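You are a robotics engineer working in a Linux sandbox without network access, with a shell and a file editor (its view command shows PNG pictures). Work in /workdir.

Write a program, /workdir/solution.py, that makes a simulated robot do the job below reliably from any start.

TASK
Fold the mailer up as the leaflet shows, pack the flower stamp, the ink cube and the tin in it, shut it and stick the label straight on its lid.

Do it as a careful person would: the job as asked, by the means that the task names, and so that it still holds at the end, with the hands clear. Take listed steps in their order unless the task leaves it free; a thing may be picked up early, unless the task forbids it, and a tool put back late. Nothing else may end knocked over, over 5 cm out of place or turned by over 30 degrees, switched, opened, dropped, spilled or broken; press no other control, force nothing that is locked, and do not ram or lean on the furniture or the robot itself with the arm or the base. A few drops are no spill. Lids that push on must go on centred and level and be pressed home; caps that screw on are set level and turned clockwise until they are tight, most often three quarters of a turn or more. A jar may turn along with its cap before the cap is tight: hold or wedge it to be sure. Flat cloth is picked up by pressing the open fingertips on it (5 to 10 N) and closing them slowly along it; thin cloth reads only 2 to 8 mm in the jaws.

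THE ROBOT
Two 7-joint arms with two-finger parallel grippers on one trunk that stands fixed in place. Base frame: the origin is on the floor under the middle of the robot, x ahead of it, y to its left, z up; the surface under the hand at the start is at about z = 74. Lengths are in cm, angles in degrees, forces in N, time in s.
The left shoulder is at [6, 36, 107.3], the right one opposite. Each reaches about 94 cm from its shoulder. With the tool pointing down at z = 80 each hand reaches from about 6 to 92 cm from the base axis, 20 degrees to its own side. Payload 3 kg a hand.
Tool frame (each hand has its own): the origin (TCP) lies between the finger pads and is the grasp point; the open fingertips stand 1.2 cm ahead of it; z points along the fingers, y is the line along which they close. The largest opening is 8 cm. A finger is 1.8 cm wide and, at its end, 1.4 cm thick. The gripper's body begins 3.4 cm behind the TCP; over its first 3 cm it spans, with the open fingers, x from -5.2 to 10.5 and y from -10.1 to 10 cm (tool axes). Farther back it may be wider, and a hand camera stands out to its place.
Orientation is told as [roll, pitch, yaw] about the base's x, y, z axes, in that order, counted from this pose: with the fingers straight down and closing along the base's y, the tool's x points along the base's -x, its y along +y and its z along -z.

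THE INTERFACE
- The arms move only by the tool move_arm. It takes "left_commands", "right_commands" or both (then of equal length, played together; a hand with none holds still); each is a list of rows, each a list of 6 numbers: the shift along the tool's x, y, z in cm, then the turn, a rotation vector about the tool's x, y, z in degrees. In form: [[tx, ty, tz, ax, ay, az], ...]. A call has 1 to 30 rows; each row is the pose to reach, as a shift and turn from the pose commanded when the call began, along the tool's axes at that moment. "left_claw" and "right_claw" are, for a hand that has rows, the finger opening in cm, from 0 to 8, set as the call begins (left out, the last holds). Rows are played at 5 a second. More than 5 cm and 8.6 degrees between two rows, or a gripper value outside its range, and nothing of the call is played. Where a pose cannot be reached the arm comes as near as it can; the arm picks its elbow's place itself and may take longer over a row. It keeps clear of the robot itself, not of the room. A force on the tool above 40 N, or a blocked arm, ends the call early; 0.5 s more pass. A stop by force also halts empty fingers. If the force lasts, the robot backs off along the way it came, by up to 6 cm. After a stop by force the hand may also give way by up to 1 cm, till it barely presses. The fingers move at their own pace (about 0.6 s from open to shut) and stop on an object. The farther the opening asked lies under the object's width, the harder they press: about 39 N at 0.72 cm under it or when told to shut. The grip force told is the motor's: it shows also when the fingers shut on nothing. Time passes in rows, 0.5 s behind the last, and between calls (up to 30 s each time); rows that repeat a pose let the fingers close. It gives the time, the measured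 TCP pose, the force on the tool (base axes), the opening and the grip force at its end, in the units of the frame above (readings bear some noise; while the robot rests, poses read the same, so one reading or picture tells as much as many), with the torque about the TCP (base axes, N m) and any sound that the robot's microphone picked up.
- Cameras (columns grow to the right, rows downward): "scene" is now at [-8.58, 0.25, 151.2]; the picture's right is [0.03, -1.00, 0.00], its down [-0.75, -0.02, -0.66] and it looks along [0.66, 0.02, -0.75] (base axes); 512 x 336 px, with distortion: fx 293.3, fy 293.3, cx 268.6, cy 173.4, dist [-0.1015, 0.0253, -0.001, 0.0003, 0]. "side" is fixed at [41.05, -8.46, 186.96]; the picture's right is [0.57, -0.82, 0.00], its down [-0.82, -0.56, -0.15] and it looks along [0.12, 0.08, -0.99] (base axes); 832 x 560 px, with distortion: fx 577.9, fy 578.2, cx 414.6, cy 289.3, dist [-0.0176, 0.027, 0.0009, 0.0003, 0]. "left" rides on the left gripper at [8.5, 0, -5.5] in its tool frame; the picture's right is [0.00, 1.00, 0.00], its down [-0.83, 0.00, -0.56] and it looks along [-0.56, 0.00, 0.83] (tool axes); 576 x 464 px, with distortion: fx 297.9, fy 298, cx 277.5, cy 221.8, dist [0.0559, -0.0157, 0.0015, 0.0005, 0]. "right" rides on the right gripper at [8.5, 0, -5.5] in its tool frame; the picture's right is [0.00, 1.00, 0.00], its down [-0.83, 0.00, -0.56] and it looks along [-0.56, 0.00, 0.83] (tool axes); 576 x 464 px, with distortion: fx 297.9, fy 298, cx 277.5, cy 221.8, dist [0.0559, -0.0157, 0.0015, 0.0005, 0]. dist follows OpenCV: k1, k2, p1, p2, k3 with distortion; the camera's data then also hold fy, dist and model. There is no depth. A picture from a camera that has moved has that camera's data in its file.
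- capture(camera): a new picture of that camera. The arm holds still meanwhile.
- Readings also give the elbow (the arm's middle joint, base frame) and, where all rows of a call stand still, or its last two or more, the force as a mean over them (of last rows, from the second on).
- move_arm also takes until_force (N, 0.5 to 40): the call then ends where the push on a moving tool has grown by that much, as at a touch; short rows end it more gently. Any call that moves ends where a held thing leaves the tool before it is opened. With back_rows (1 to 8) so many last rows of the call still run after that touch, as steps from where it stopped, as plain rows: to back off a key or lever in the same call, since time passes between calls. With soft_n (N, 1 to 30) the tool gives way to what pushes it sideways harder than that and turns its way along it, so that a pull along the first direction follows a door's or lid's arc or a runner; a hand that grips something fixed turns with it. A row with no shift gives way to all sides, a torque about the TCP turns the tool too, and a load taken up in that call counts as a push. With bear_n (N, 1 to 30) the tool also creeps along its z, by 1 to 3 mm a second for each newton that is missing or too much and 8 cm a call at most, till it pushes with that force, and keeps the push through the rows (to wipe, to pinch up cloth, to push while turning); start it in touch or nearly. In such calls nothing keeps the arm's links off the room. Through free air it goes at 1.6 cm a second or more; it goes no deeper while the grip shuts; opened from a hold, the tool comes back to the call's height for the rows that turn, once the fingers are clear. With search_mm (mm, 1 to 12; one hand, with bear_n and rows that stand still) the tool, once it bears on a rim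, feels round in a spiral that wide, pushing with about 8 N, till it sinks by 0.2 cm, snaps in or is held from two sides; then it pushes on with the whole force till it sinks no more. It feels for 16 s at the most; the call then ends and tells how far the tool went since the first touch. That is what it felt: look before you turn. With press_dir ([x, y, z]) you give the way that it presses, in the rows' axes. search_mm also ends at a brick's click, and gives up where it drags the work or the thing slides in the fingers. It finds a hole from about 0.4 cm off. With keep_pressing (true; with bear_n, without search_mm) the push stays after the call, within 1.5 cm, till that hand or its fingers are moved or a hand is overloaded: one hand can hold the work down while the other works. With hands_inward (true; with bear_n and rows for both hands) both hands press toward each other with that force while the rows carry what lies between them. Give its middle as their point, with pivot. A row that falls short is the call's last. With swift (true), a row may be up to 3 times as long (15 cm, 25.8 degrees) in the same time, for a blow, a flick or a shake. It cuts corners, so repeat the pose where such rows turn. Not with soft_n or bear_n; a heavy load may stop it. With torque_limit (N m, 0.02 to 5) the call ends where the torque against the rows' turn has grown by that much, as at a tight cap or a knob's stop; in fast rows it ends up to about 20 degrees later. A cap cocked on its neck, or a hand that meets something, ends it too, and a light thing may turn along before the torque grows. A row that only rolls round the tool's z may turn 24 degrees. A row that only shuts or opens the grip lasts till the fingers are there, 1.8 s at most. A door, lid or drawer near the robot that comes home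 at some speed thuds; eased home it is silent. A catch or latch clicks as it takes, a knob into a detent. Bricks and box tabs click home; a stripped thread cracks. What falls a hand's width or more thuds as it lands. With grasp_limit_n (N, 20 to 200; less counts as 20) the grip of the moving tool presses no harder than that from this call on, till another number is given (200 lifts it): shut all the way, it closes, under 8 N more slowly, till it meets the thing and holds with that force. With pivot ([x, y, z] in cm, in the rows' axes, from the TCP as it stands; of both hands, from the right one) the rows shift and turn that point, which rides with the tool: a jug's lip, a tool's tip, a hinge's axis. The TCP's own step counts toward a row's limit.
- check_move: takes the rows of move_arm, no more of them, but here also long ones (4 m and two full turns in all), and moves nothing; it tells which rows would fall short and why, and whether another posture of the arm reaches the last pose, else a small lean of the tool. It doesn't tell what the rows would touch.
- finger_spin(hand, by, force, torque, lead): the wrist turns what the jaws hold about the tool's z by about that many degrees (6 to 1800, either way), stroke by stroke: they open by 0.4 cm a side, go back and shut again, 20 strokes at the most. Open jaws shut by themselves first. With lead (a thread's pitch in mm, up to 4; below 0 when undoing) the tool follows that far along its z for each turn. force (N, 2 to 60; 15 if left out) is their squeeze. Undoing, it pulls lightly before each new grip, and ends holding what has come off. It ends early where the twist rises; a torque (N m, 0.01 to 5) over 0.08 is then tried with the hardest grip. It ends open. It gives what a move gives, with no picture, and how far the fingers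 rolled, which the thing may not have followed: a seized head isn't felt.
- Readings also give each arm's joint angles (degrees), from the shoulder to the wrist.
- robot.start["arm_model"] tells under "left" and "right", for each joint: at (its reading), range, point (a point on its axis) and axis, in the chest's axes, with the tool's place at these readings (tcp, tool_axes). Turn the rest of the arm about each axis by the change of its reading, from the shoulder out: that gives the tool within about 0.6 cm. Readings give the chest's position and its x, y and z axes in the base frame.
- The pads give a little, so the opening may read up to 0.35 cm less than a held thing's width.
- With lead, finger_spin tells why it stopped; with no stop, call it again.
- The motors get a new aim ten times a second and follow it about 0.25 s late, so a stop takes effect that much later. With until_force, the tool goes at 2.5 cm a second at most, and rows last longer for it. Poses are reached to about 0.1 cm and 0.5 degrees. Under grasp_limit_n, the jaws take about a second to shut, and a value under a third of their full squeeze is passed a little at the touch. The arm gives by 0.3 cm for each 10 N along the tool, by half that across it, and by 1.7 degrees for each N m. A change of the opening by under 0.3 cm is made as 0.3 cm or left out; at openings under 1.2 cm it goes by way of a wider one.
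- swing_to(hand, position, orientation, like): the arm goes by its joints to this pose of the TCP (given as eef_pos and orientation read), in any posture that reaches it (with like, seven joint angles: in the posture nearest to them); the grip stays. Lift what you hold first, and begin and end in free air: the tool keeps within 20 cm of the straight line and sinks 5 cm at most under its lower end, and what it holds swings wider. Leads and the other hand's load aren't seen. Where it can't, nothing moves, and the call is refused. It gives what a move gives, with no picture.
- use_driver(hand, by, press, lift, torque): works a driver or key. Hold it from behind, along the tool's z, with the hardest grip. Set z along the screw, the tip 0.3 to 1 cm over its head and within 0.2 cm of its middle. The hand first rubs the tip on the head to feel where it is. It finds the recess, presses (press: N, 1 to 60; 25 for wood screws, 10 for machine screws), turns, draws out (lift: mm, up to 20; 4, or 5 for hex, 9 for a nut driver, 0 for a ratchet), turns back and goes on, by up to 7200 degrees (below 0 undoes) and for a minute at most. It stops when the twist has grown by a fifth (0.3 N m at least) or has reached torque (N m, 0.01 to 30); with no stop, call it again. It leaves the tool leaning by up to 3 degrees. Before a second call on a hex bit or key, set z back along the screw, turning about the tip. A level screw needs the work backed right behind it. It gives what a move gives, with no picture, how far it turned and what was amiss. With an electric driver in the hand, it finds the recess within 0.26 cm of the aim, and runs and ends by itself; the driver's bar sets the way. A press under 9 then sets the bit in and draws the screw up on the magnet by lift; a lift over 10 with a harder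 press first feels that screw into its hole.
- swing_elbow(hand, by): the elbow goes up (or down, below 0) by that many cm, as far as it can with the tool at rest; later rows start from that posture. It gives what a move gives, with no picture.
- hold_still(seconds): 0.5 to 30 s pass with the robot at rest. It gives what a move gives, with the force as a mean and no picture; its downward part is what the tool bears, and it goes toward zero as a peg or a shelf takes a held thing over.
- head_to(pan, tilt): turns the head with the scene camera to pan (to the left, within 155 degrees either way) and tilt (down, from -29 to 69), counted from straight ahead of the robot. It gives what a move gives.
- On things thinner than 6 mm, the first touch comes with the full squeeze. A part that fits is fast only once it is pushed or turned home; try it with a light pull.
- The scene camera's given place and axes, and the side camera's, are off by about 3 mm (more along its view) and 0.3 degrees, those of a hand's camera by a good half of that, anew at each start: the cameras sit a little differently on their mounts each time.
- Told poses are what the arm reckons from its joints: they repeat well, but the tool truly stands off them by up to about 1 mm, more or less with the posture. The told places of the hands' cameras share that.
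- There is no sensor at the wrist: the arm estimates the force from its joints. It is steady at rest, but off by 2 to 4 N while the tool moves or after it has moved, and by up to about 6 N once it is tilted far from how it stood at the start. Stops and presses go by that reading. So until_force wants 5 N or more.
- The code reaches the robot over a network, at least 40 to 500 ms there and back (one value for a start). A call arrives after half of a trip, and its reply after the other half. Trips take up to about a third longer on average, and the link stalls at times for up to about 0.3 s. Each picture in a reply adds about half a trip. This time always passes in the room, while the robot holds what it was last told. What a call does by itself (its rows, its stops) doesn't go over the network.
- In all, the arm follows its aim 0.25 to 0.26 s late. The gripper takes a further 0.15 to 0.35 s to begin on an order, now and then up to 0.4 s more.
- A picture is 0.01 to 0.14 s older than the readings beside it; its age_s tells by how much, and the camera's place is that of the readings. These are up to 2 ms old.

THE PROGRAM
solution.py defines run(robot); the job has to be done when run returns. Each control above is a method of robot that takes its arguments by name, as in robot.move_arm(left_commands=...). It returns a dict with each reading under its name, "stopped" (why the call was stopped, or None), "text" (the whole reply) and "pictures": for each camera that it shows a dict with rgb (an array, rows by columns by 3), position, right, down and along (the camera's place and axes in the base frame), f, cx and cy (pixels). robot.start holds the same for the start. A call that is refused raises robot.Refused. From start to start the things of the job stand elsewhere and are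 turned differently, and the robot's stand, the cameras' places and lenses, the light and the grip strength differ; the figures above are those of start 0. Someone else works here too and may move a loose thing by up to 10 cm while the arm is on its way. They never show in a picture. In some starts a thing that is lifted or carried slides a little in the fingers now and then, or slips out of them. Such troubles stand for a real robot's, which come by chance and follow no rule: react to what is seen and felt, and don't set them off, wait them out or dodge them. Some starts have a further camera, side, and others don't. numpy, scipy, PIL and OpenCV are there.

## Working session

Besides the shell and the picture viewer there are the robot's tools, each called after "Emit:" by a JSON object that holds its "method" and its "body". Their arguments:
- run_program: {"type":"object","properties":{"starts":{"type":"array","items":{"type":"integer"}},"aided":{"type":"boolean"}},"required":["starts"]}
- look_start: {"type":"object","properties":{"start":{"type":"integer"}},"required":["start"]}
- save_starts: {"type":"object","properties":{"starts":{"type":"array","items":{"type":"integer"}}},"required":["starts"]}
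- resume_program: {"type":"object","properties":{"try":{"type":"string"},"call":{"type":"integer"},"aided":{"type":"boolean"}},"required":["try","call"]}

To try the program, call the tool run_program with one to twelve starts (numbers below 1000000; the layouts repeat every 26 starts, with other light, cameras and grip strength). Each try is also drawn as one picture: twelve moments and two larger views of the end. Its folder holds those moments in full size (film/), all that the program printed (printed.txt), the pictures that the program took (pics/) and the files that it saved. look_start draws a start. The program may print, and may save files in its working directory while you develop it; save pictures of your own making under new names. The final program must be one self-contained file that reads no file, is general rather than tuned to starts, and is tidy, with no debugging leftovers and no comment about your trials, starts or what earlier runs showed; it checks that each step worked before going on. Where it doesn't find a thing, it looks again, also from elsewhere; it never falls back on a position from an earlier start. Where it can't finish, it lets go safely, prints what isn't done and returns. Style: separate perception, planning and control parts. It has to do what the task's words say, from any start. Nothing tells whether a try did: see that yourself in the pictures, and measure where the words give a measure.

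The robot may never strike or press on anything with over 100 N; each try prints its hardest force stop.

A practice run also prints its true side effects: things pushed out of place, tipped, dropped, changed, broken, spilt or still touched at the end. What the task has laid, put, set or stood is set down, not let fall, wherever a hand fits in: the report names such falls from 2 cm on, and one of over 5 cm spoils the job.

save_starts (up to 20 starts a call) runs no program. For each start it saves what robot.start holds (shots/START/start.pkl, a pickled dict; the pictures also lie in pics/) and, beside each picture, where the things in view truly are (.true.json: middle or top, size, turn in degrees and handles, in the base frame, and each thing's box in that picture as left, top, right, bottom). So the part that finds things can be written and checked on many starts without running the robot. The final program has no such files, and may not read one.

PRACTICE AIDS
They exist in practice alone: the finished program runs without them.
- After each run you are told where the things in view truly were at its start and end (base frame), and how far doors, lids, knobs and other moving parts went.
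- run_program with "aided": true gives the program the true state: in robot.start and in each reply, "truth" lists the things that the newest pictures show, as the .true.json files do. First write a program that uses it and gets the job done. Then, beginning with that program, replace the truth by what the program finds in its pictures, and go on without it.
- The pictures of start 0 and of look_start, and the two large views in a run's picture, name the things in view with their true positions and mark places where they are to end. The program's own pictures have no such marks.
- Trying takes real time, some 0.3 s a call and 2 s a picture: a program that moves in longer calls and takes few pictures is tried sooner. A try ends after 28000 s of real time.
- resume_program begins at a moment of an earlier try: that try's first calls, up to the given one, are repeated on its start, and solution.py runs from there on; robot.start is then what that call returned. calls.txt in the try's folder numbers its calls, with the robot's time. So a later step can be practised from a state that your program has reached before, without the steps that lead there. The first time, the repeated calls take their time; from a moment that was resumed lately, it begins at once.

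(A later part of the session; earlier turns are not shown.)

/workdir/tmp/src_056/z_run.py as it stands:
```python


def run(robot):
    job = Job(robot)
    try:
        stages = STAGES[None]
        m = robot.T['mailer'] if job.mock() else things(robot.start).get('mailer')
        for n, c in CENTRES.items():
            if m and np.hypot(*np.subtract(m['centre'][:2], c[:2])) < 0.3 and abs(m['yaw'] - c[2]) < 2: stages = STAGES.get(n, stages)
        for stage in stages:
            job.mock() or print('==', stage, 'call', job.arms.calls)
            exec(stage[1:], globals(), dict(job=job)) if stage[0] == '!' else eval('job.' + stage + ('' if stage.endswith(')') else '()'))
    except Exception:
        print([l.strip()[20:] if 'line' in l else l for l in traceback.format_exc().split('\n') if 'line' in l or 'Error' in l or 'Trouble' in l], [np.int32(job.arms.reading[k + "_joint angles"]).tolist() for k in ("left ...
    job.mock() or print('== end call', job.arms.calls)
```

```bash
cd /workdir; sed -n 1,450p src/e_job.py
```

```text
# ---------------------------------------------------------------------------
# Planning: the steps of the job, in the blank's frame
# ---------------------------------------------------------------------------

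SIDE = {'left': -1.0, 'right': 1.0}         # along the blank's x, as it lies for the work
EAR_OPENING = 6.0
Item = namedtuple('Item', 'width height period place')     # period: degrees between two grips that are alike
ITEMS = {'tin': Item(4.4, 1.7, 10, (0.0, 1.25)), 'ink cube': Item(3.4, 1.8, 90, (-3.1, -2.6)),
         'flower stamp': Item(5.0, 1.8, 180, (2.2, -2.6))}
LABEL_LEAN = 52                             # as flat as the table lets the hand lie
LABEL_X = 2.0                               # the leaflet shows the label this far right of the lid's middle
PEEL_BAR = -1.35                            # where the label leaves the feeder, from the label's middle
HOLD = 21.0                                 # holds the work down
CREASE_TIME = 6.0                           # a fold sets while it is held


def ear_push(hand, wall, angle):
    """A finger behind an ear that is folded by `angle`. At the back the hand leans past the lid's wing.
    The finger first slides toward the crease: else it tips the wall over till the ear's edge jams on the flap."""
    s, name = SIDE[hand], f'{hand} {wall} ear'

    def along(*values):
        return np.interp(angle, [-16, 0, 25, 50, 70, 95, 125, 150], values)

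    if wall == 'back':
        skew, radius = along(93, 93, 86, 74, 62, 52, 38, 20), along(5.1, 5.1, 4.7, 4.3, 4.2, 4.2, 4.4, 4.6)
        outward, ahead = along(28, 28, 31, 33, 34, 34, 29, 14), along(-5, 1, 3, 0, -2, -3, -6, -10)
    else:
        skew, radius = along(-38, -36, -30, -24, -18, -12, -10, -10), along(4.4, 4.4, 3.8, 3.5, 3.8, 4.3, 4.6, 4.7)
        outward, ahead = along(6, 6, 8, 10, 10, 12, 14, 15), along(-6, -6, -6, -4, -2, 0, 2, 4)
    panel = panel_poses({wall: along(84, 84, 84, 84, 84, 84, 82, 79), name: angle})[name]
    point = panel @ vec(s * (EAR_X + radius), (1 if wall == 'back' else -1) * (DEPTH + 2.4), 0)
    pose = tool((*point[:2], 2.4), turn(Z, s * skew) @ -Y, (s * outward, ahead), at=(0, -s * EAR_OPENING / 2, TIP))
    inward = unit(panel.R[:, 2] * (1, 1, 0))
    return pose.shifted(-FINGER * abs(inward @ pose.R[:, 0]) * inward)


def looking(target, camera, height, slant):
    """A pose that high over the target from which the hand camera sees it at that slant."""
    return tool(target + ((height + 5.5) * np.tan(np.radians(slant)) - 8.5) * unit(camera) + height * Z, camera)


class Job(Dev):
    def __init__(self, robot):
        self.arms = Arms(robot)
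        self.correction = Pose()                # of the scene camera's pose
        self.room = self.board = self.label = None
        self.box, self.angles = None, {}        # the mailer's pose and folds

    def go(self, hand, *poses, **options):
        return self.arms.go(hand, *[self.box @ pose for pose in poses], **options)

    def both(self, ways, claws=None, **options):
        return self.arms.move({hand: [self.box @ pose for pose in way] for hand, way in ways.items()}, claws, **options)

    def here(self, hand):
        return self.box.inverse() @ self.arms.aim[hand]

    def aside(self, hand, like):
        """A pose in free air on the hand's own side of the blank, turned as `like` is."""
        camera = turn(Z, lean_and_yaw(self.box.R @ like.R, hand)[1]) @ -X
        place = vec(np.clip(self.box.p[0], 48, 56), self.box.p[1] + 29 * OUTWARD[hand], self.box.p[2] + 22)
        return self.box.inverse() @ tool(place, camera)

    def from_aside(self, hand, like, *poses, **options):
        """Goes through these poses by way of the hand's place aside, where it turns as `like` is."""
        self.go(hand, self.aside(hand, like), **options)
        self.arms.straighten(hand)
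        self.go(hand, *poses, **options)

    def view(self, camera):
        picture = self.arms.picture(camera)
        self.keep(camera)  #DEV
        return View(picture, self.correction if camera == 'scene' else Pose())

    def look(self, *free, guesses=({},)):
        """Reads the mailer's pose, and these folds, anew. It tries each of the guesses at the folds."""
        if self.mock(): return self.angles.update(guesses[0])  #DEV
        views = [self.view('scene')]
        fits = [fit_mailer(views, self.box, {**self.angles, **guess}, free) for guess in guesses]
        if min(fit.mismatch for fit in fits) > 0.15:
            fits += [fit_mailer(views, search_mailer(views[0], self.box, fit.angles), fit.angles, free) for fit in fits]
        print('   mismatch', [round(float(fit.mismatch), 2) for fit in fits])  #DEV
        self.box, self.angles, _ = min(fits, key=lambda fit: fit.mismatch)
        self.compare(free)  #DEV

    def survey(self):
        """Finds everything on the table, and sets the scene camera right by what the hand cameras see."""
        arms = self.arms
        arms.move({hand: [tool((55, 40 * sign, 110), sign * Y)] for hand, sign in OUTWARD.items()})
        if self.mock(): return self.pretend()  #DEV
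        picture = arms.picture('scene')
        self.keep('scene')  #DEV
        scene = View(picture)
        blank = find_flat_blank(scene)
        if blank is None:
            raise Trouble('the blank was not found')
        blank = fit_mailer([scene], blank, {}).box
        arms.move({hand: [looking(blank @ (0, 4, 0), sign * Y, 28, 38)] for hand, sign in OUTWARD.items()})
        self.box = fit_mailer([self.view(hand) for hand in OUTWARD], blank, {}).box
        self.compare()  #DEV
        self.correction = fit_camera(self.view('scene'), self.box)
        print('correction', self.correction.p, Rotation.from_matrix(self.correction.R).as_rotvec(degrees=True))  #DEV
        scene = View(picture, self.correction)
        self.board, self.label = find_board(scene), find_label(scene)
        if self.board is None or self.label is None:
            raise Trouble('the board or the label was not found')
        self.room = Room(*find_table_span(scene), self.board, self.label)

    def clear_board(self):
        """Slides the board aside a little where it lies on the blank or leaves too little room."""
        arms, shift = self.arms, self.room.make_room(self.box)
        if not shift.any():
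            return
        spot = max(self.board @ [(0, y, 1) for y in (-4.2, 4.2)], key=lambda spot: np.linalg.norm(spot[:2] - SHOULDER['left']))
        on_board = tool(spot, max((sign * self.board.R[:, 1] for sign in (1, -1)), key=lambda v: v @ vec(-0.5, 1, 0)), at=(0, 0, TIP))
        on_blank = self.box @ tool((4, 0, CARD + 1), self.box.R.T @ -Y, at=(0, 0, TIP))
        arms.move({'left': [on_board.shifted(14 * Z), on_board.shifted(2 * Z)],
                   'right': [on_blank.shifted(14 * Z), on_blank]}, {'left': 6, 'right': 5})
        arms.press_down('right', 20)
        if not arms.go('left', on_board, step=0.5, until_force=9):
            arms.touch_down('left')
            arms.bear('left', 9, 4)
            arms.shift('left', shift, step=0.4, bear_n=9)
            self.board = self.board.shifted(shift)
        self.trace(f'board slid {shift}', 'left')  #DEV
        self.let_go('left')
        self.let_go('right')
        self.look()
        self.see_board()

    def see_board(self):
        if self.mock(): return self.room.set_board(self.board)  #DEV
        self.board = find_board(self.view('scene')) or self.board
        self.room.set_board(self.board)
        if not self.mock(): T = things(self.arms.shot); print('board', self.board.p, self.board.yaw, T.get('project board', {}).get('centre'), T.get('project board', {}).get('yaw'))  #DEV

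    def lift_edge(self, hand, on_edge, length, inward, cling, last):
        """Lifts a flat panel by pushing on its edge with the force `cling`, as a fingernail would. Then gets behind it and folds it by `last`.
        on_edge(out, height) puts the fingertip that far from the crease and that high over the table."""
        arms = self.arms
        touched = arms.touch_down(hand)       # there is no table beside an edge that overhangs it
        floor = self.here(hand).p[2] - TIP if touched else -0.1
        height, out = floor + 0.05, length + 0.5
        self.go(hand, on_edge(length + 0.8, floor + 0.3), on_edge(length + 0.6, floor + 0.1), *[on_edge(out, height)] * 2)
        idle, push = arms.force(hand), 0
        while push < cling:
            told = (self.box.inverse() @ arms.pose(hand)).p[2] - TIP
            height += np.clip(floor + 0.03 - told, -0.04, 0.04) + (0.03 if (arms.force(hand) - idle)[2] > 4 else 0)
            out -= 0.25 if push < 3.5 else 0.15
            if out < length - 1.5:
                raise Trouble("a panel's edge was not felt")
            self.go(hand, *[on_edge(out, height)] * 2, step=0.1)
            push = (idle - arms.force(hand)) @ self.box.R @ inward
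            if self.mock(): push = (length - out) * 30  #DEV
            else: print(f'   squeeze {length - out:.2f} h{height - floor:.2f} z{(self.box.inverse() @ arms.pose(hand)).p[2] - TIP - floor:.2f} P{push:.0f} Z{(arms.force(hand) - idle)[2]:.0f}')  #DEV
        beyond, floor = length - out - 0.35, height
        self.trace(f'edge beyond {beyond:.2f} floor {floor:.2f}', hand)  #DEV

        def on_arc(angle, radius, under=0.0):
            a = np.radians(angle)
            return on_edge(radius * np.cos(a) - beyond, floor + radius * np.sin(a) - under)

        way = [on_arc(a, length - np.interp(a, [0, 8, 25, 45, 64], [0.35, 0.35, 0.5, 0.5, 0.35])) for a in steps(0, 64, 4)]
        self.go(hand, *way[:9])  #DEV
        self.trace('36', hand); way = way[9:]  #DEV
        self.go(hand, *way, *[way[-1]] * 5)
        self.trace('64', hand)  #DEV
        self.go(hand, on_arc(62, length + 1), on_arc(35, length + 1.5), on_arc(15, length + 1.2), on_arc(15, length + 0.7, 0.9), step=1.5)
        self.trace('behind', hand)  #DEV
        self.go(hand, *[on_arc(a, np.interp(a, [70, 100], [length, length - 1.2]), np.interp(a, [15, 25, 70, 100], [0.9, 1.2, 1.2, 0]))
                        for a in steps(10, last, 7)], step=1.5)

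    def lift_front(self, cling):
        """Lifts the front wall off the table by its edge while the other hand holds the base down."""
        arms = self.arms
        worker = 'right' if self.box.R[1, 1] > -0.05 else 'left'
        holder = OTHER[worker]
        outward, ahead, _ = self.box.R.T @ (OUTWARD[worker] * Y)
        x = 5.0 * np.sign(outward) if abs(outward) > 0.5 else -3.0 * np.sign(self.box.R[0, 0])
        hold = standing(tool((x - 4.5 * outward, 3.4, 0), Y, (-14 * outward, 30), at=(FINGER, 0, TIP)), 0, CARD + 1)

        def on_edge(out, height):
            lean = np.interp(out, [1.0, 4.0], [17, 0]) * vec(outward, min(1.3 * ahead, 0))
            pose = tool((x, -DEPTH - out, height), -Y, lean, at=(-FINGER, 0, TIP))
            return pose.shifted(-THICK * abs(np.sin(np.radians(lean[0]))) * Z)

        start = on_edge(FRONT + 0.8, 1.0)
        self.trace('to front')  #DEV
        self.both({worker: [self.aside(worker, start)], holder: [self.aside(holder, hold)]}, {worker: 0, holder: 0})
        self.both({worker: [start.shifted(vec(0, -2, 13)), start], holder: [hold.shifted(12 * Z), hold]})
        arms.press_down(holder, HOLD)
        self.lift_edge(worker, on_edge, FRONT, Y, cling, 104)
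        arms.wait(3)
        self.trace('front over', worker)  #DEV
        self.go(worker, self.here(worker).shifted(-7 * Y), start.shifted(vec(0, -1, 14)), self.aside(worker, start), step=3)
        self.let_go(holder)
        self.trace('front up')  #DEV

    def raise_front(self):
        for cling in (9, 7, 11, 9):
            try:
                self.lift_front(cling)
            except Trouble:
                self.draw_back()
            self.look('front', guesses=({'front': 55}, {'front': 10}))
            if self.angles['front'] > 40:
                return
        raise Trouble('the front wall did not rise')

    def draw_back(self):
        """Takes both hands up and aside."""
        for hand in OUTWARD:
            self.let_go(hand)

    def front_grip(self, lean):
        """The pose that pinches the front wall and holds it upright."""
        return tool((5.0, -DEPTH, HEIGHT - 1.2), X, (lean, 0))

    def take_front(self, lean):
        """Closes the jaws round the front wall where it leans, which draws the blank under the hand.
        Returns the grip, with the blank lying on the table."""
        grip, ahead = self.front_grip(lean), -3.7 / np.tan(np.radians(self.angles['front'])) * Y
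        over = grip.shifted(ahead)
        drawn = min((ahead, ahead / 2, 0 * ahead), key=lambda end: sum(self.room.crowding(self.box @ Pose(v)) for v in (end, end - ahead)))
        low, high = grip.shifted(drawn).backed(-0.7), grip.shifted(drawn + 0.7 * Z)
        self.from_aside('right', grip, over.backed(9), over.backed(4), claw=6)
        self.go('right', over.backed(-0.7), low, step=2)
        self.go('right', *[low] * 4, grip.shifted(drawn), high, high, high, claw=0)
        self.box = self.box @ Pose(drawn)
        self.trace('pinched', 'right')  #DEV
        if self.arms.opening('right') < CARD / 2:
            raise Trouble('the front wall is not in the jaws')
        self.arms.touch_down('right', 1.8)
        self.trace('pinched low', 'right')  #DEV
        return Pose((*grip.p[:2], self.here('right').p[2]), grip.R)

    def leave_front(self, grip):
        self.go('right', *[grip.shifted(-d * Y) for d in (0, 0.3, 0.7, 1.0, 1.0)], claw=7)
        clear = grip.shifted(-Y).backed(5)
        self.go('right', clear, clear.shifted(vec(3, 0, 5)), self.aside('right', grip))
        self.box = self.box @ Pose(0.7 * Y)

    def draw_blank(self, grip, goal):
        frames = self.room.way(self.box, goal) if np.linalg.norm(goal.p - self.box.p) > 5 or abs(self.box.yaw - goal.yaw) > 8 else [goal]
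        self.arms.go('right', *[frame @ grip.shifted(0.4 * Z) for frame in frames], goal @ grip, step=2.5, swing=6)
        self.box = goal
        self.trace('placed', 'right')  #DEV

    def place_blank(self):
        """Draws the blank to the first work place by its front wall."""
        self.trace('to pinch')  #DEV
        grip = self.take_front(0)
        self.draw_blank(grip, self.room.places()[0])
        self.leave_front(grip)
        self.look('front')
        self.see_board()

    def crease_back(self):
        """Carries the base up and over the back wall, which the other hand holds down."""
        arms, grip = self.arms, self.take_front(18)
        self.draw_blank(grip, self.room.places()[0])
        press = standing(tool((-9.0, 11.5, 0), Y, (-3, 33), at=(FINGER, 0, TIP)), 0, CARD + 1)
        self.from_aside('left', press, press.shifted(14 * Z), press, claw=0)
        arms.press_down('left', 12)
        self.trace('pressed')  #DEV

        def carried(base, wall):
            return grip.turned(FRONT_CREASE, X, 90 - wall).turned(BACK_CREASE, X, -base)

        way = [carried(a, 90 - 0.7 * a) for a in steps(0, 114, 7)]
        self.go('right', *way[:7], step=2.5)
        self.trace('half', 'right')  #DEV
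        self.go('right', *way[7:], step=2.5)
        arms.wait(CREASE_TIME)
        self.trace('over', 'right')  #DEV
        self.go('right', *way[-2:-6:-1], step=2.5)
        arms.lift_off('left')
        self.go('left', press.shifted(vec(-2, 2, 3)), press.shifted(vec(-18, 3, 14)), self.aside('left', press))
        self.trace('unpressed')  #DEV
        self.go('right', *way[-6::-1], grip.shifted(0.5 * Z), step=2.5)
        self.trace('down')  #DEV
        self.leave_front(grip.shifted(0.5 * Z))
        self.angles = {'front': 52, 'back': 50}
        self.look('front', 'back', 'lid')

    def hold_flap(self, hand):
        """Holds the blank by the flat side flap on the hand's side."""
        s = SIDE[hand]
        hold = standing(tool((s * 18.5, -1.0, 0), s * X, (s * 12, 0), at=(FINGER, 0, TIP)), 5.5, CARD + 1)
        self.from_aside(hand, hold, hold.shifted(12 * Z), hold, claw=5.5)
        self.arms.press_down(hand, HOLD)

    def let_go(self, hand):
        self.arms.lift_off(hand)
        self.go(hand, self.here(hand).shifted(10 * Z), self.aside(hand, self.here(hand)))

    def deep_front(self):
        """Overfolds the front wall so that it springs back to upright. Open jaws keep the hand off the back wall."""
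        def push(angle, opening):
            a = np.radians(angle)
            radius, under = np.interp(angle, [70, 100], [FRONT, 5.0]), np.interp(angle, [70, 100], [1.1, 0])
            return tool((4.0, -DEPTH - radius * np.cos(a), radius * np.sin(a) - under + CARD), X, (10, 0),
                        at=(0, -opening / 2 - THICK, TIP))

        start = push(25, 0).shifted(-0.7 * Y)
        self.trace('to deep front')  #DEV
        self.from_aside('right', start, start.shifted(9 * Z), start, claw=0)
        self.go('right', *[push(a, 0) for a in steps(25, 75, 9)], step=1.5)
        self.go('right', *[push(75, w) for w in (2, 5, 8, 8)], claw=8)
        self.go('right', *[push(a, 8) for a in steps(75, 146, 9)], step=1.5)
        self.arms.wait(CREASE_TIME)
        self.trace('deep front', 'right')  #DEV
        away = push(100, 8).shifted(-2 * Y)
        self.go('right', *[push(a, 8) for a in steps(146, 100, 12)], away, away.shifted(9 * Z), step=2.5)
        self.trace('front done')  #DEV

    def deep_back(self):
        def push(angle):
            point = on_panel({'back': angle}, 'back', 3.0, DEPTH + 5.3, -CARD / 2)
            return tool(point, Y, (0, np.interp(angle, [86, 148], [48, 5])), at=(-FINGER, 0, TIP))

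        def behind_tuck(angle):
            a = np.radians(angle)
            return tool((3.0, DEPTH + 23.4 * np.cos(a), 23.4 * np.sin(a) - 2.6), Y, (0, np.interp(angle, [55, 85], [0, 48])),
                        at=(-FINGER, 0, TIP))

        start = behind_tuck(34).shifted(Y)
        self.trace('to deep back')  #DEV
        self.from_aside('right', start, self.aside('right', start).shifted(4 * Z), start.shifted(vec(8, -2, 15)), start.shifted(12 * Z), start, claw=0)
        self.go('right', *[behind_tuck(a) for a in steps(34, 85, 6)], step=3)
        self.trace('behind', 'right')  #DEV
        self.go('right', push(84), step=2)
        self.trace('B88', 'right')  #DEV
        self.go('right', *[push(a) for a in steps(88, 120, 8)], step=1.2)
        self.trace('B120', 'right')  #DEV
        self.go('right', *[push(a) for a in steps(120, 148, 7)], step=1.2)
        self.arms.wait(CREASE_TIME)
        self.trace('deep back', 'right')  #DEV
        self.go('right', *[push(a) for a in steps(148, 88, 10)], push(88).shifted(1.5 * Y), step=1.5)
        self.trace('back done')  #DEV
        self.go('right', behind_tuck(80).shifted(1.5 * Y), behind_tuck(55), behind_tuck(55).shifted(vec(2, 0, 11)),
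                behind_tuck(55).shifted(vec(20, -5, 12)), self.aside('right', start))
        self.trace('away')  #DEV

    def crease_ear(self, hand, wall, first):
        self.trace(f'at {wall} ear', hand)  #DEV
        self.go(hand, *[ear_push(hand, wall, a) for a in steps(first, 60, 7)], step=1.5)
        self.trace(f'60 {wall} ear', hand)  #DEV
        self.go(hand, *[ear_push(hand, wall, a) for a in steps(60, 153, 11)], step=1.5)
        self.arms.wait(CREASE_TIME)
        self.trace(f'deep {wall} ear', hand)  #DEV
        self.go(hand, *[ear_push(hand, wall, a) for a in steps(153, 66, 14)], step=1.5)
        self.trace(f'{wall} ear back', hand)  #DEV

    def fold_ears(self, hand):
        s = SIDE[hand]
        start = ear_push(hand, 'back', -16)
        self.from_aside(hand, start, start.shifted(vec(s * 4, -1, 11)), start.shifted(vec(s * 3, 0, 4)), claw=EAR_OPENING)
        self.go(hand, start, step=2)
        self.crease_ear(hand, 'back', -16)
        start = ear_push(hand, 'front', -16)
        self.go(hand, self.here(hand).shifted(vec(s * 2, -1, 5)), self.here(hand).shifted(vec(s * 2, -6, 8)),
                start.shifted(8 * Z), start)
        self.crease_ear(hand, 'front', -16)
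        self.go(hand, self.here(hand).shifted(vec(0, -1, 7)))
        self.trace('ears done')  #DEV

    def behind_wing(self, hand, angle):
        s = SIDE[hand]
        point = on_panel({'back': angle}, f'{hand} wing', s * 11.8, 19.5, -CARD / 2)
        return tool(point, s * X, (s * 35, 0), at=(0, -s * 4.0, TIP))

    def push_back_wall(self, hand):
        """Pushes the back wall upright by the lid's wing."""
        s, start = SIDE[hand], self.behind_wing(hand, 62)
        self.go(hand, start.shifted(vec(s * 5, -3, 2)), start.shifted(s * 4 * X), start, claw=8)
        self.go(hand, *[self.behind_wing(hand, a) for a in (80, 93, 93)], step=1.2)

    def leave_back_wall(self, hand):
        self.go(hand, self.behind_wing(hand, 80), self.behind_wing(hand, 80).shifted(SIDE[hand] * 5 * X), step=2)
        self.trace('back righted', hand)  #DEV

    def right_front_wall(self, hand):
        s = SIDE[hand]

        def behind(ahead, height=4.2):
            return tool((s * 7.0, -DEPTH + ahead, height), -Y, at=(-FINGER, -s * EAR_OPENING / 2, TIP))

        self.go(hand, behind(-3.5, 9), behind(-3.5), claw=EAR_OPENING)
        self.go(hand, behind(0.1), behind(0.1), behind(0.1), behind(-1.5), step=1.2)
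        self.go(hand, behind(-1.5, 10))
        self.trace('front righted', hand)  #DEV

    def wall_finger(self, hand, out, height, opening=0.0, lean=0.0, across=THICK):
        """Jaws across a side wall, with the corner of the fingertips that lies `across` inward of the
        inner pad at that distance from the middle and that height."""
        s = SIDE[hand]
        return tool((s * out, -1.0, height), -Y, (s * lean, 0), at=(0, s * (opening / 2 + across), TIP))

    def lift_flap(self, hand, cling):
        """Lifts a side flap's inner wall off the table by its edge and creases it."""
        s, length = SIDE[hand], 6.3

        def on_edge(out, height):
            return self.wall_finger(hand, FLAP_EDGE - length + out, height)

        start = on_edge(length + 0.8, 1.0)
        self.go(hand, start.shifted(12 * Z), start, claw=0)
        self.lift_edge(hand, on_edge, length, -s * X, cling, 128)
        self.arms.wait(1.5)
        self.trace('over', hand)  #DEV
        over = self.here(hand)
        self.go(hand, over.shifted(s * 3 * X + 0.5 * Z), over.shifted(s * 5 * X + 4.5 * Z), step=2.5)
        self.trace('inner up', hand)  #DEV

    def raise_side(self, hand):
        """Pinches the inner wall and draws the outer wall up by it."""
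        s = SIDE[hand]

        def inner_wall(outer, total):
            return panel_poses({f'{hand} outer': outer, f'{hand} top': 6, f'{hand} inner': total - outer - 6})[f'{hand} inner']

        grip = tool(inner_wall(4, 90) @ vec(s * (FLAP_EDGE - 1.2), -1.0, CARD / 2), -Y)

        def carried(outer):
            return inner_wall(outer, 90 + 0.2 * (outer - 4)) @ inner_wall(4, 90).inverse() @ grip

        over = grip.shifted(s * 1.2 * X)
        self.go(hand, over.backed(4.5), over.backed(4.5), claw=7)
        self.go(hand, over, step=2)
        self.go(hand, over, grip.shifted(s * 0.4 * X), grip, grip, grip, grip, claw=0, grasp_limit_n=20)
        self.trace('pinched', hand)  #DEV
        if self.arms.opening(hand) < CARD / 2:
            self.go(hand, grip, grip, over.backed(5), claw=7, grasp_limit_n=200)
            raise Trouble('the side flap did not rise')
        self.go(hand, *[carried(a) for a in steps(4, 30, 4)])
        self.trace('30', hand)  #DEV
        self.go(hand, *[carried(a) for a in steps(30, 60, 6)])
        self.trace('60', hand)  #DEV
        self.go(hand, *[carried(a) for a in steps(60, 88, 6)])
        self.arms.wait(2)
        self.trace('88', hand)  #DEV
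        self.go(hand, carried(88), carried(88), carried(88), claw=4.8, grasp_limit_n=200)
        self.trace('opened', hand)  #DEV
        self.go(hand, self.wall_finger(hand, 6.5, 14, 4.8), self.wall_finger(hand, 13.5, 13.5, 4.8, 20), step=2.5)
        self.trace('free', hand)  #DEV
```

```bash
cd /workdir; sed -n 451,850p src/e_job.py; cat src/z_run.py
```

```text
    def roll_side(self, hand):
        """One finger holds the outer wall up, the other folds the inner wall down; then they squeeze both."""
        def behind(out, height, opening, lean):
            return self.wall_finger(hand, out + CARD / 2, height, opening, lean, -opening)

        def raised(angle):
            a = np.radians(angle)
            return behind(WIDTH + 5.3 * np.cos(a), 5.3 * np.sin(a), 5.0, 40)

        self.go(hand, behind(20, 9, 5.0, 40), behind(17, 3.9, 5.0, 40), claw=5.0, step=3)
        self.go(hand, raised(45), step=1)
        self.trace('raised 45', hand)  #DEV
        self.go(hand, *[raised(a) for a in steps(45, 90, 8)])
        self.trace('raised 90', hand)  #DEV
        self.go(hand, behind(WIDTH, 5.0, 5.0, 0), swing=4)
        self.trace('upright', hand)  #DEV
        self.go(hand, behind(WIDTH, 3.8, 5.0, 0), step=0.4)
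        self.trace('down', hand)  #DEV
        for opening, height in ((4.0, 3.2), (3.2, 2.8), (2.4, 2.55), (1.6, 2.4), (0.9, 2.4)):
            self.go(hand, behind(WIDTH, height, opening, 0), claw=opening)
        self.trace('rolled', hand)  #DEV
        self.go(hand, behind(WIDTH, 1.85, 0.9, 0), step=0.1)
        self.latch_side(hand)

    def latch_side(self, hand):
        """With the double wall between the fingers, rocks the hand till the tabs drop into their slots."""
        arms, clicks = self.arms, self.arms.clicks
        arms.bear(hand, 20, 6)
        self.trace('pressed', hand)  #DEV
        for rock in (6, 8, 10):
            arms.bear(hand, 12, 6)
            for degrees, swing in ((rock, 0.4), (-rock, 1.5)):
                pose = self.here(hand)
                self.go(hand, pose.turned(pose @ vec(0, 0, -PALM), Y, -SIDE[hand] * degrees), swing=swing, bear_n=12)
                self.trace(f'rocked {degrees}', hand)  #DEV
            arms.bear(hand, 12, 8, claw=0, grasp_limit_n=20)
            self.trace('squeezed', hand)  #DEV
            if arms.clicks - clicks >= 2:
                break
            arms.bear(hand, 12, 5, claw=0.9)
        self.go(hand, *[self.here(hand)] * 3, claw=3, grasp_limit_n=200)
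        arms.lift_off(hand)
        self.go(hand, self.here(hand).shifted(6 * Z))
        self.trace('released', hand)  #DEV

    def hold_wall(self, hand):
        """Holds the box by pressing on the top of a finished side wall, the hand turned clear of the lid's wing."""
        s = SIDE[hand]
        outward = turn(Z, -s * 15) @ (s * X)
        hold = tool((s * (WIDTH - 0.235), -3.8, SIDE_TOP + 1), outward, 38 * outward[:2], at=(FINGER, 0, TIP))
        self.go(hand, hold.shifted(vec(s * 3, -3, 7)), hold, claw=0)
        self.arms.press_down(hand, HOLD)
        self.trace('wall held', hand)  #DEV

    def leave_wall(self, hand):
        self.arms.lift_off(hand)
        self.go(hand, self.here(hand).shifted(vec(SIDE[hand] * 4, -3, 5)), self.aside(hand, self.here(hand)))

    def slide_box(self, hand, goal):
        """Draws the box to a new place by its finished side wall."""
        grip = self.wall_finger(hand, WIDTH - 0.235, 4.6, across=0)
        self.go(hand, grip.shifted(5 * Z), grip, claw=4)
        self.go(hand, grip, grip, grip, claw=0)
        self.trace('wall taken', hand)  #DEV
        self.arms.go(hand, goal @ grip.shifted(0.1 * Z), goal @ grip, step=2, swing=4)
        self.box = goal
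        self.go(hand, grip, grip, grip, claw=4)
        self.go(hand, grip.shifted(6 * Z))
        self.trace('slid', hand)  #DEV

    def fold_wing(self, hand):
        """Sweeps a wing of the upright lid inward from the side, far enough to spring back square."""
        s = SIDE[hand]

        def push(angle):
            a = np.radians(angle)
            give = np.interp(angle, [0, 20, 50, 90, 120, 150], [0, 0.8, 0.6, 0, -0.4, -1.0])
            radius = np.interp(angle, [0, 60, 90, 120], [4.3, 4.3, 4.6, 4.3])
            point = vec(s * (WING_X + radius * np.cos(a)), DEPTH - radius * np.sin(a) - give, HEIGHT + 5.5)
            return tool(point, -Y, (s * 75, 0), at=(FINGER * np.interp(angle, [70, 110], [1, -1]), -s * THICK, TIP))

        start = push(-25)
        self.trace('to wing', hand)  #DEV
        self.from_aside(hand, start, start.shifted(vec(s * 5, -2, 8)), start.shifted(s * 4 * X), start, claw=0)
        for a0, a1 in ((-25, 20), (20, 50), (50, 90), (90, 120), (120, 155)):  #DEV
            self.go(hand, *[push(a) for a in steps(a0, a1, 8)], step=1.5)
            self.trace(f'wing {a1}', hand)  #DEV
        self.arms.wait(CREASE_TIME)
        self.go(hand, *[push(a) for a in steps(155, 85, 14)], push(85).shifted(s * 3 * X), step=1.5)
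        self.go(hand, push(85).shifted(vec(s * 6, -2, 7)), self.aside(hand, start))
        self.trace('wing done', hand)  #DEV

    def on_tuck(self, hand, lid, tuck, lean, along, across):
        """Shut jaws on the tuck flap, `along` from its crease. The fingertips touch it `across` ahead of their middle."""
        s = SIDE[hand]
        point = on_panel({'back': 90, 'lid': lid, 'tuck': tuck}, 'tuck', s * 3.3, 23.51 + along, -CARD / 2)
        return tool(point, s * X, (0, -lean), at=(0, -s * across, TIP))

    def crease_tuck(self, hand):
        """Tilts the lid till the tuck flap's edge lies under the fingertips, and folds the flap by pushing that edge toward the hinge."""
        start = self.on_tuck(hand, -15, 0, 0, TUCK - 1, -THICK)
        self.trace('to lid', hand)  #DEV
        self.from_aside(hand, start, start.shifted(vec(SIDE[hand] * 14, -3, 5)), start.shifted(5 * Z), start, claw=0)
        self.go(hand, *[self.on_tuck(hand, lid, max(lid / 5, 0), 0, TUCK - 1, -THICK) for lid in steps(-15, 27, 6)])
        self.trace('lid 27', hand)  #DEV
        self.go(hand, self.on_tuck(hand, 24, 4, 8, TUCK, -0.35), step=0.3, swing=2)
        self.trace('on edge', hand)  #DEV
        folds = (22, 13, 13), (17, 28, 16), (12, 45, 16), (9, 62, 16), (8, 80, 16), (9, 97, 16)
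        self.go(hand, *[self.on_tuck(hand, *fold, TUCK, -0.35) for fold in folds], step=0.5, swing=3)
        self.trace('creased', hand)  #DEV

    def tuck_in(self, hand):
        """Lowers the lid by its tuck flap, and leads the flap's tip inside the front wall.
        The hand leans so that the finger's tip holds the flap while its shoulder bears on the crease."""
        def way(*folds):
            return [self.on_tuck(hand, *fold, THICK) for fold in folds]

        self.go(hand, *way((15, 108, 10, 3.9), (20, 112, -5, 3.8), (30, 113, -20, 3.7), (38, 113, -13, 3.6), (46, 113, -7, 3.4)), step=0.6, swing=5)
        self.trace('lid 46', hand)  #DEV
        for fold in ((54, 113, -2, 3.2), (60, 113, 0, 3.0), (66, 110, 0, 2.8), (73, 103, 0, 2.7)):  #DEV
            self.go(hand, *way(fold), step=0.5)
            self.trace(f'{fold}', hand)  #DEV

    def press_lid(self, hand):
        """Moves the hand that held the side wall onto the lid and presses it home, while the other hand lets go of the tuck flap."""
        arms, s, other = self.arms, SIDE[hand], OTHER[hand]

        def on_lid(lid):
            point = on_panel({'back': 90, 'lid': lid}, 'lid', s * 6.6, 20.0, -CARD / 2)
            return tool(point, s * X, (s * 28, 0), at=(FINGER, s * THICK, TIP))

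        off = self.here(hand).shifted(vec(s * 2.5, 0, 1.7))
        self.go(hand, self.here(hand).shifted(vec(s * 0.3, 0, 1.1)), off, step=1)
        self.trace('holder off', hand)  #DEV
        self.go(hand, off.shifted(vec(0, 2, 4)), on_lid(66).shifted(2.5 * Z), on_lid(66), on_lid(74), step=2)
        self.trace('on lid', hand)  #DEV
        tucking = self.here(other)
        self.go(other, tucking.shifted(-1.5 * Y), tucking.shifted(vec(-s * 2, -3, 0.5)), step=0.7)
        self.trace('tuck free', other)  #DEV
        self.go(hand, *[on_lid(lid) for lid in steps(74, 86, 2)])
        self.trace('lid 86', hand)  #DEV
        arms.bear(hand, 12, 10)
        self.trace('lid pressed', hand)  #DEV
        arms.hold_down(hand, 12)
        self.go(other, tool(self.here(other).p + vec(-s * 3, 0, 5), -s * X), self.aside(other, tucking))
        self.trace('held', hand)  #DEV
        self.let_go(hand)
        self.trace('shut', hand)  #DEV

    def top_at(self, place, name):
        """The point over that place where the thing's top is, standing on the board or on the table."""
        on_board = np.all(abs((self.board.inverse() @ vec(*place[:2], 0))[:2]) < np.divide(BOARD_SIZE, 2))
        return vec(*place[:2], (BOARD_TOP if on_board else TABLE) + ITEMS[name].height)

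    def see_item(self, hand, name, near, reach):
        if self.mock(): return self.true_item(name)  #DEV
        view = self.view(hand)
        item = find_item(view, name, self.top_at(near, name), reach)
        item = item and find_item(view, name, self.top_at(item.p, name), 6)
        self.compare_item(name, item)  #DEV
        return item

    def locate(self, name):
        """Looks for a thing from over the board, then from other places round it."""
        for shift in ((0, 0), (0, -12), (-10, 6), (8, -6), (0, 12)):
            near = self.board.p + vec(*shift, 0)
            pose = looking(near, vec(-0.6, 0.8, 0), 24, 26)
            self.arms.go('left', pose.shifted(max(46 - pose.p[0], 0) * X))
            self.arms.straighten('left')
            item = self.see_item('left', name, near, 24)
            if item:
                return item
        raise Trouble(f'the {name} was not found')

    def beside_box(self, height):
        """From here a hand passes in front of the lid's wing into the box."""
        return tool((-25.5, -3.5, height), -Y, at=(0, 0, TIP))

    def take(self, hand, name, item):
        """Takes a thing by its top. Returns whether the jaws have it."""
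        arms, width, clear = self.arms, ITEMS[name].width, 10
        for _ in range(4):
            cameras = [turn(Z, item.yaw + 90 + a) @ X for a in range(0, 360, ITEMS[name].period)]
            facing = vec(-0.8, 0.6, 0) if hand == 'left' else vec(-0.8, -0.6, 0)
            grip = tool(item.p - 1.1 * Z, max(cameras, key=lambda camera: camera @ facing), at=(0, 0, TIP))
            arms.go(hand, grip.shifted(clear * Z), grip.shifted(5 * Z), grip.shifted(3 * Z), claw=min(width + 2.6, 8))
            self.trace('hover', hand)  #DEV
            seen, item = item, self.see_item(hand, name, item.p, 13)
            if item is None or np.linalg.norm(item.p - seen.p) < 0.8:
                break
            clear = 6
            arms.shift(hand, 3 * Z)
        if item is not None:
            grip = grip.shifted(item.p - seen.p)
            if not arms.go(hand, grip.shifted(2.2 * Z), grip, step=0.5, until_force=9):
                arms.go(hand, *[grip] * 3, claw=0)
                self.trace('gripped', hand)  #DEV
                if abs(arms.opening(hand) - width) < 0.5:
                    return True
                arms.go(hand, *[grip] * 3, claw=8)
        arms.shift(hand, 8 * Z)
        return False

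    def set_in(self, hand, name):
        """Sets the thing in the jaws into the box, as low as the walls let the hand come. Returns whether it got there."""
        arms, (width, _, _, place) = self.arms, ITEMS[name]
        low = tool((*place, 2.2), -Y, (0, -9), at=(0, 0, TIP)) if place[1] > 0 else tool((*place, 1.95), -Y, at=(0, 0, TIP))
        over = low.shifted(vec(0, -0.8, 6.5))
        raised = self.here(hand).shifted(3 * Z)
        past = raised.shifted(min(-25.5 - raised.p[0], 0) * X) if raised.p[1] > -3 else raised
        self.go(hand, raised, past, self.beside_box(4.5), step=3, loaded=True)
        self.trace('beside', hand)  #DEV
        if hand == 'left':
            self.look('lid')
        for way in ([self.beside_box(8.5).shifted(5 * X), Pose((over.p[0], min(over.p[1], -3.5), over.p[2]), over.R), over], [low.shifted(2 * Z)]):
            if abs(arms.opening(hand) - width) < 0.7:
                self.go(hand, *way, step=2.5, loaded=True)
        self.trace('low+2', hand)  #DEV
        held = abs(arms.opening(hand) - width) < 0.7
        if held:
            self.go(hand, low, step=0.5, until_force=8)
            self.trace('lowered', hand)  #DEV
            self.go(hand, *[self.here(hand)] * 4, claw=arms.opening(hand) + 1.0)
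            self.trace('opened', hand)  #DEV
        self.go(hand, self.here(hand).shifted(3 * Z), step=1)
        if self.here(hand).p[0] > -20:
            clear = Pose((self.here(hand).p[0], -3.5, 11), over.R)
            self.go(hand, Pose((*self.here(hand).p[:2], 9.5), self.here(hand).R), clear, step=3)
            self.trace('out', hand); self.view(hand) if not self.mock() else 0  #DEV
            self.go(hand, self.beside_box(12) if hand == 'left' else clear.shifted(vec(22, 0, 4)))
        return held

    def pack(self, name):
        self.trace('to ' + name)  #DEV
        for _ in range(5):
            item = self.locate(name)
            hand = 'left' if np.linalg.norm(item.p[:2] - SHOULDER['left']) > 33.5 else 'right'
            if hand == 'right':
                self.arms.go('left', tool((52, 66, 108), Y))
                self.look('lid')
                self.from_aside('right', self.beside_box(0), tool((12, -9, 16), -Y), tool((-20, -9, 16), -Y))
            done = self.take(hand, name, item) and self.set_in(hand, name)
            if hand == 'right':
                self.go('right', *([tool((-20, -9, 16), -Y), tool((12, -9, 16), -Y)] if self.here(hand).p[0] < 0 else []), self.aside(hand, self.here(hand)))
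            if done:
                return
        raise Trouble(f'the {name} could not be packed')

    def move_box(self, hand, goal):
        """Slides the walled box, unless it is nearly there."""
        if np.linalg.norm(goal.p - self.box.p) > 1.5 or abs(goal.yaw - self.box.yaw) > 4:
            over = self.wall_finger(hand, WIDTH, 11)
            self.from_aside(hand, over, over.shifted(vec(SIDE[hand] * 10, -2, 3)), over, claw=4)
            self.slide_box(hand, goal)
            self.go(hand, over.shifted(vec(SIDE[hand] * 10, -2, 3)), self.aside(hand, over))
            self.look('lid')

    def see_label(self):
        """Looks at the label from close by."""
        self.arms.go('right', looking(self.label.p, vec(-0.5, -1, 0), 14, 15))
        if self.mock(): return self.true_item('label')  #DEV
        label = find_label(self.view('right'), self.label)
        self.compare_item('label', label)  #DEV
        if label is None:
            raise Trouble('the label was not found')
        return label

    def take_label(self, label):
        """Pinches the label's free end from the front and peels it off the feeder. Returns the hand that has it."""
        arms, out = self.arms, -label.R[:, 1]
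        wrist = label.p + 19 * out
        hand = 'left' if np.linalg.norm(wrist[:2] - SHOULDER['left']) < 79.5 else 'right'

        def pinch(along, height):
            return label @ tool((0, along, height), -X, (0, -LABEL_LEAN), at=(0, 0, TIP))

        def peeled(length):
            slope = np.radians(np.interp(length, [0, 2], [38, 52]))
            return pinch(PEEL_BAR + length - (1.6 + length) * np.cos(slope), (1.6 + length) * np.sin(slope))

        flipped = wrapped(heading(SHOULDER['right'] - label.p[:2]) - heading(out)) < 3
        like = {'left': (60, 55, -4, 75, -65, 35, 15), 'right': (20, 22, -20, 138, 140, 28, -60) if flipped else (5, 20, 0, 140, -135, 30, -110)}[hand]
        if hand == 'left':
            arms.go('right', tool((50, -62, 108), -X))
        under, grip = pinch(-2.6, 0.2), pinch(-2.6, 0.95)
        arms.grip(hand, 2.6)
        if not arms.swing(hand, under.shifted(2 * out + 14 * Z), like):
            raise Trouble('the label is out of reach')
        self.items = ['label']  #DEV
        self.trace('swung', hand)  #DEV
        arms.go(hand, under.shifted(3 * out + 2 * Z), under.shifted(2.5 * out), step=2.5)
        arms.go(hand, under, grip, step=0.8)
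        self.trace('at label', hand); self.snap(hand, 'lab1')  #DEV
        arms.go(hand, *[grip] * 4, claw=0)
        self.trace('pinched', hand)  #DEV
        arms.go(hand, *[peeled(length) for length in steps(0, 3, 0.4)])
        self.trace('half peeled', hand)  #DEV
        arms.go(hand, *[peeled(length) for length in steps(3, 5.8, 0.4)])
        arms.shift(hand, 8 * Z, step=2)
        self.trace('peeled', hand); self.snap(hand, 'lab4')  #DEV
        return hand

    def stick_label(self, hand, top=HEIGHT + 0.2, lean=LABEL_LEAN):
        """Lays the label on the lid from its far end on; the other hand pins it while the first lets go."""
        arms, other, free = self.arms, OTHER[hand], 6.7
        s, low = SIDE[other], THICK * np.sin(np.radians(lean)) + 0.25

        def held(height):
            reach = np.sqrt(free ** 2 - (1.08 * height) ** 2)
            return tool((LABEL_X, 4.0 - reach, top + height), -X, (0, -lean), at=(0, 0, TIP))

        def pressing(x, y):
            return standing(tool((LABEL_X + x, y, 0), Y, (s * 8, 20), at=(FINGER, 0, TIP)), 0, top + 1)

        like = {'left': (64, 20, -9, 135, -100, 33, 58), 'right': (47, 19, 3, 138, -105, 35, -123)}[hand]
        if lean < 30: like = (10, 10, 0, 130, 0, 40, 80 * OUTWARD[hand] + 10 * 0)  #DEV
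        if not arms.swing(hand, self.box @ held(6).shifted(8 * Z), like):
            raise Trouble('the lid is out of reach')
        self.go(hand, held(6).shifted(Z), step=2)
        self.trace('over lid', hand)  #DEV
        self.go(hand, *[held(height) for height in steps(6, 3.5, 0.3)])
        self.trace('3.5', hand)  #DEV
        self.go(hand, *[held(height) for height in steps(3.5, low, 0.3)])
        self.trace('laid', hand); self.snap(hand, 'lab8')  #DEV
        pin = pressing(0, 2.0)
        self.from_aside(other, pin, pin.shifted(vec(s * 12, 3, 6)), pin, claw=0)
        arms.press_down(other, 8)
        self.trace('pinned', other)  #DEV
        self.go(hand, *[held(low).shifted(0.45 * Z)] * 3, claw=1.2)
        self.trace('opened', hand)  #DEV
        self.go(hand, held(low).shifted(vec(0, -3.5, 0.45)), step=0.4)
        self.trace('drawn', hand); self.snap(hand, 'lab10')  #DEV
        self.go(hand, held(low).shifted(vec(0, -5, 4)), held(low).shifted(vec(0, -5, 4) + vec(-s * 22, 6, 10)))
        arms.lift_off(other)
        for y in (2.7, 0, -2.7):
            dab = tool((LABEL_X, y, top + 1), -Y, at=(0, 0, TIP))
            self.go(other, dab.shifted(1.5 * Z), dab, claw=2)
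            arms.touch_down(other, 1.8)
            arms.bear(other, 10, 4)
            self.trace('dabbed', other)  #DEV
            arms.lift_off(other)
        self.go(other, self.here(other).shifted(8 * Z))
        self.trace('stuck', other); self.snap(other, 'lab11'); self.snap('scene', 'lab12')  #DEV

    def put_label(self, **options):  #DEV
        self.arms.move({hand: [self.box @ self.aside(hand, self.here(hand))] for hand in OUTWARD})  #DEV
        self.stick_label(self.take_label(self.see_label()), **options)  #DEV

    def first_half(self):  #DEV
        self.hold_flap('left'); self.deep_front(); self.deep_back(); self.let_go('left')  #DEV
        self.angles.update(front=85, back=85); self.look('front', 'back', 'lid')  #DEV

    def side(self, hand):
        for cling in (7, 5.5, 9, 7, 11):
            try:
                self.lift_flap(hand, cling)
                self.raise_side(hand)
                break
            except Trouble as trouble:
                print('   trouble', trouble)  #DEV
                self.arms.lift_off(hand)
                self.go(hand, self.wall_finger(hand, 24, 12), self.aside(hand, self.here(hand)))
                self.look('front', 'back', 'lid', f'{hand} inner')
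        else:
            raise Trouble(f'the {hand} side did not rise')
        self.roll_side(hand)
        self.angles.update({f'{hand} {name}': 90 for name in ('outer', 'top', 'inner')})

    def left_half(self):  #DEV
        self.hold_flap('right'); self.fold_ears('left'); self.push_back_wall('left'); self.leave_back_wall('left'); self.right_front_wall('left')  #DEV
        self.angles.update({'left front ear': 90, 'left back ear': 90}); self.look('front', 'back', 'lid', 'left front ear', 'left back ear'); self.side('left'); self.let_go('right'); self.look('front', 'back', 'lid')  #DEV

    def move_over(self):  #DEV
        self.slide_box('left', self.room.places()[1]); self.look('front', 'back', 'lid'); self.hold_wall('left')  #DEV

    def right_half(self):  #DEV
        self.fold_ears('right'); self.angles.update({'right front ear': 90, 'right back ear': 90}); self.look('front', 'back', 'lid', 'right front ear', 'right back ear')  #DEV
        self.side('right'); self.go('right', self.here('right').shifted(vec(8, -3, 4)), self.aside('right', self.here('right'))); self.leave_wall('left'); self.look('lid')  #DEV

    def pack_all(self):  #DEV
        self.move_box('right', self.room.packing_place(self.box)); self.items = list(ITEMS)  #DEV
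        for name in ITEMS: self.pack(name)  #DEV
        self.items = 0; self.go('left', self.aside('left', self.here('left'))); self.look('lid'); self.move_box('right', self.room.places()[1])  #DEV

    def wings(self):  #DEV
        self.hold_wall('left'); self.fold_wing('right'); self.leave_wall('left'); self.angles['right wing'] = 85; self.look('lid', 'right wing'); self.hold_wall('right'); self.fold_wing('left')  #DEV
        self.angles['left wing'] = 85; self.look('lid', 'left wing', 'right wing')  #DEV

    def lid(self):  #DEV
        self.crease_tuck('left'); self.tuck_in('left'); self.press_lid('right')  #DEV
        self.look('lid', guesses=({'lid': 90, 'tuck': 90}, {'lid': 68, 'tuck': 105}, {'lid': 45, 'tuck': 55}))  #DEV


def run(robot):
    job = Job(robot)
    if job.mock(): robot.job, robot.outlines = job, mailer_outlines
    try:
        stages = STAGES[None]
        m = robot.T['mailer'] if job.mock() else things(robot.start).get('mailer')
        for n, c in CENTRES.items():
            if m and np.hypot(*np.subtract(m['centre'][:2], c[:2])) < 0.3 and abs(m['yaw'] - c[2]) < 2: stages = STAGES.get(n, stages)
        for stage in stages:
            job.mock() or print('==', stage[:30], 'call', job.arms.calls)
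            job.mock() or job.save(stage)
            exec(stage[1:], globals(), dict(job=job)) if stage[0] == '!' else eval('job.' + stage + ('' if stage.endswith(')') else '()'))
    except Exception:
        print([l.strip()[20:] if 'line' in l else l for l in traceback.format_exc().split('\n') if 'line' in l or 'Error' in l or 'Trouble' in l], [np.int32(job.arms.reading[k + "_joint angles"]).tolist() for k in ("left", "right")])
    job.mock() or print('== end call', job.arms.calls)
```

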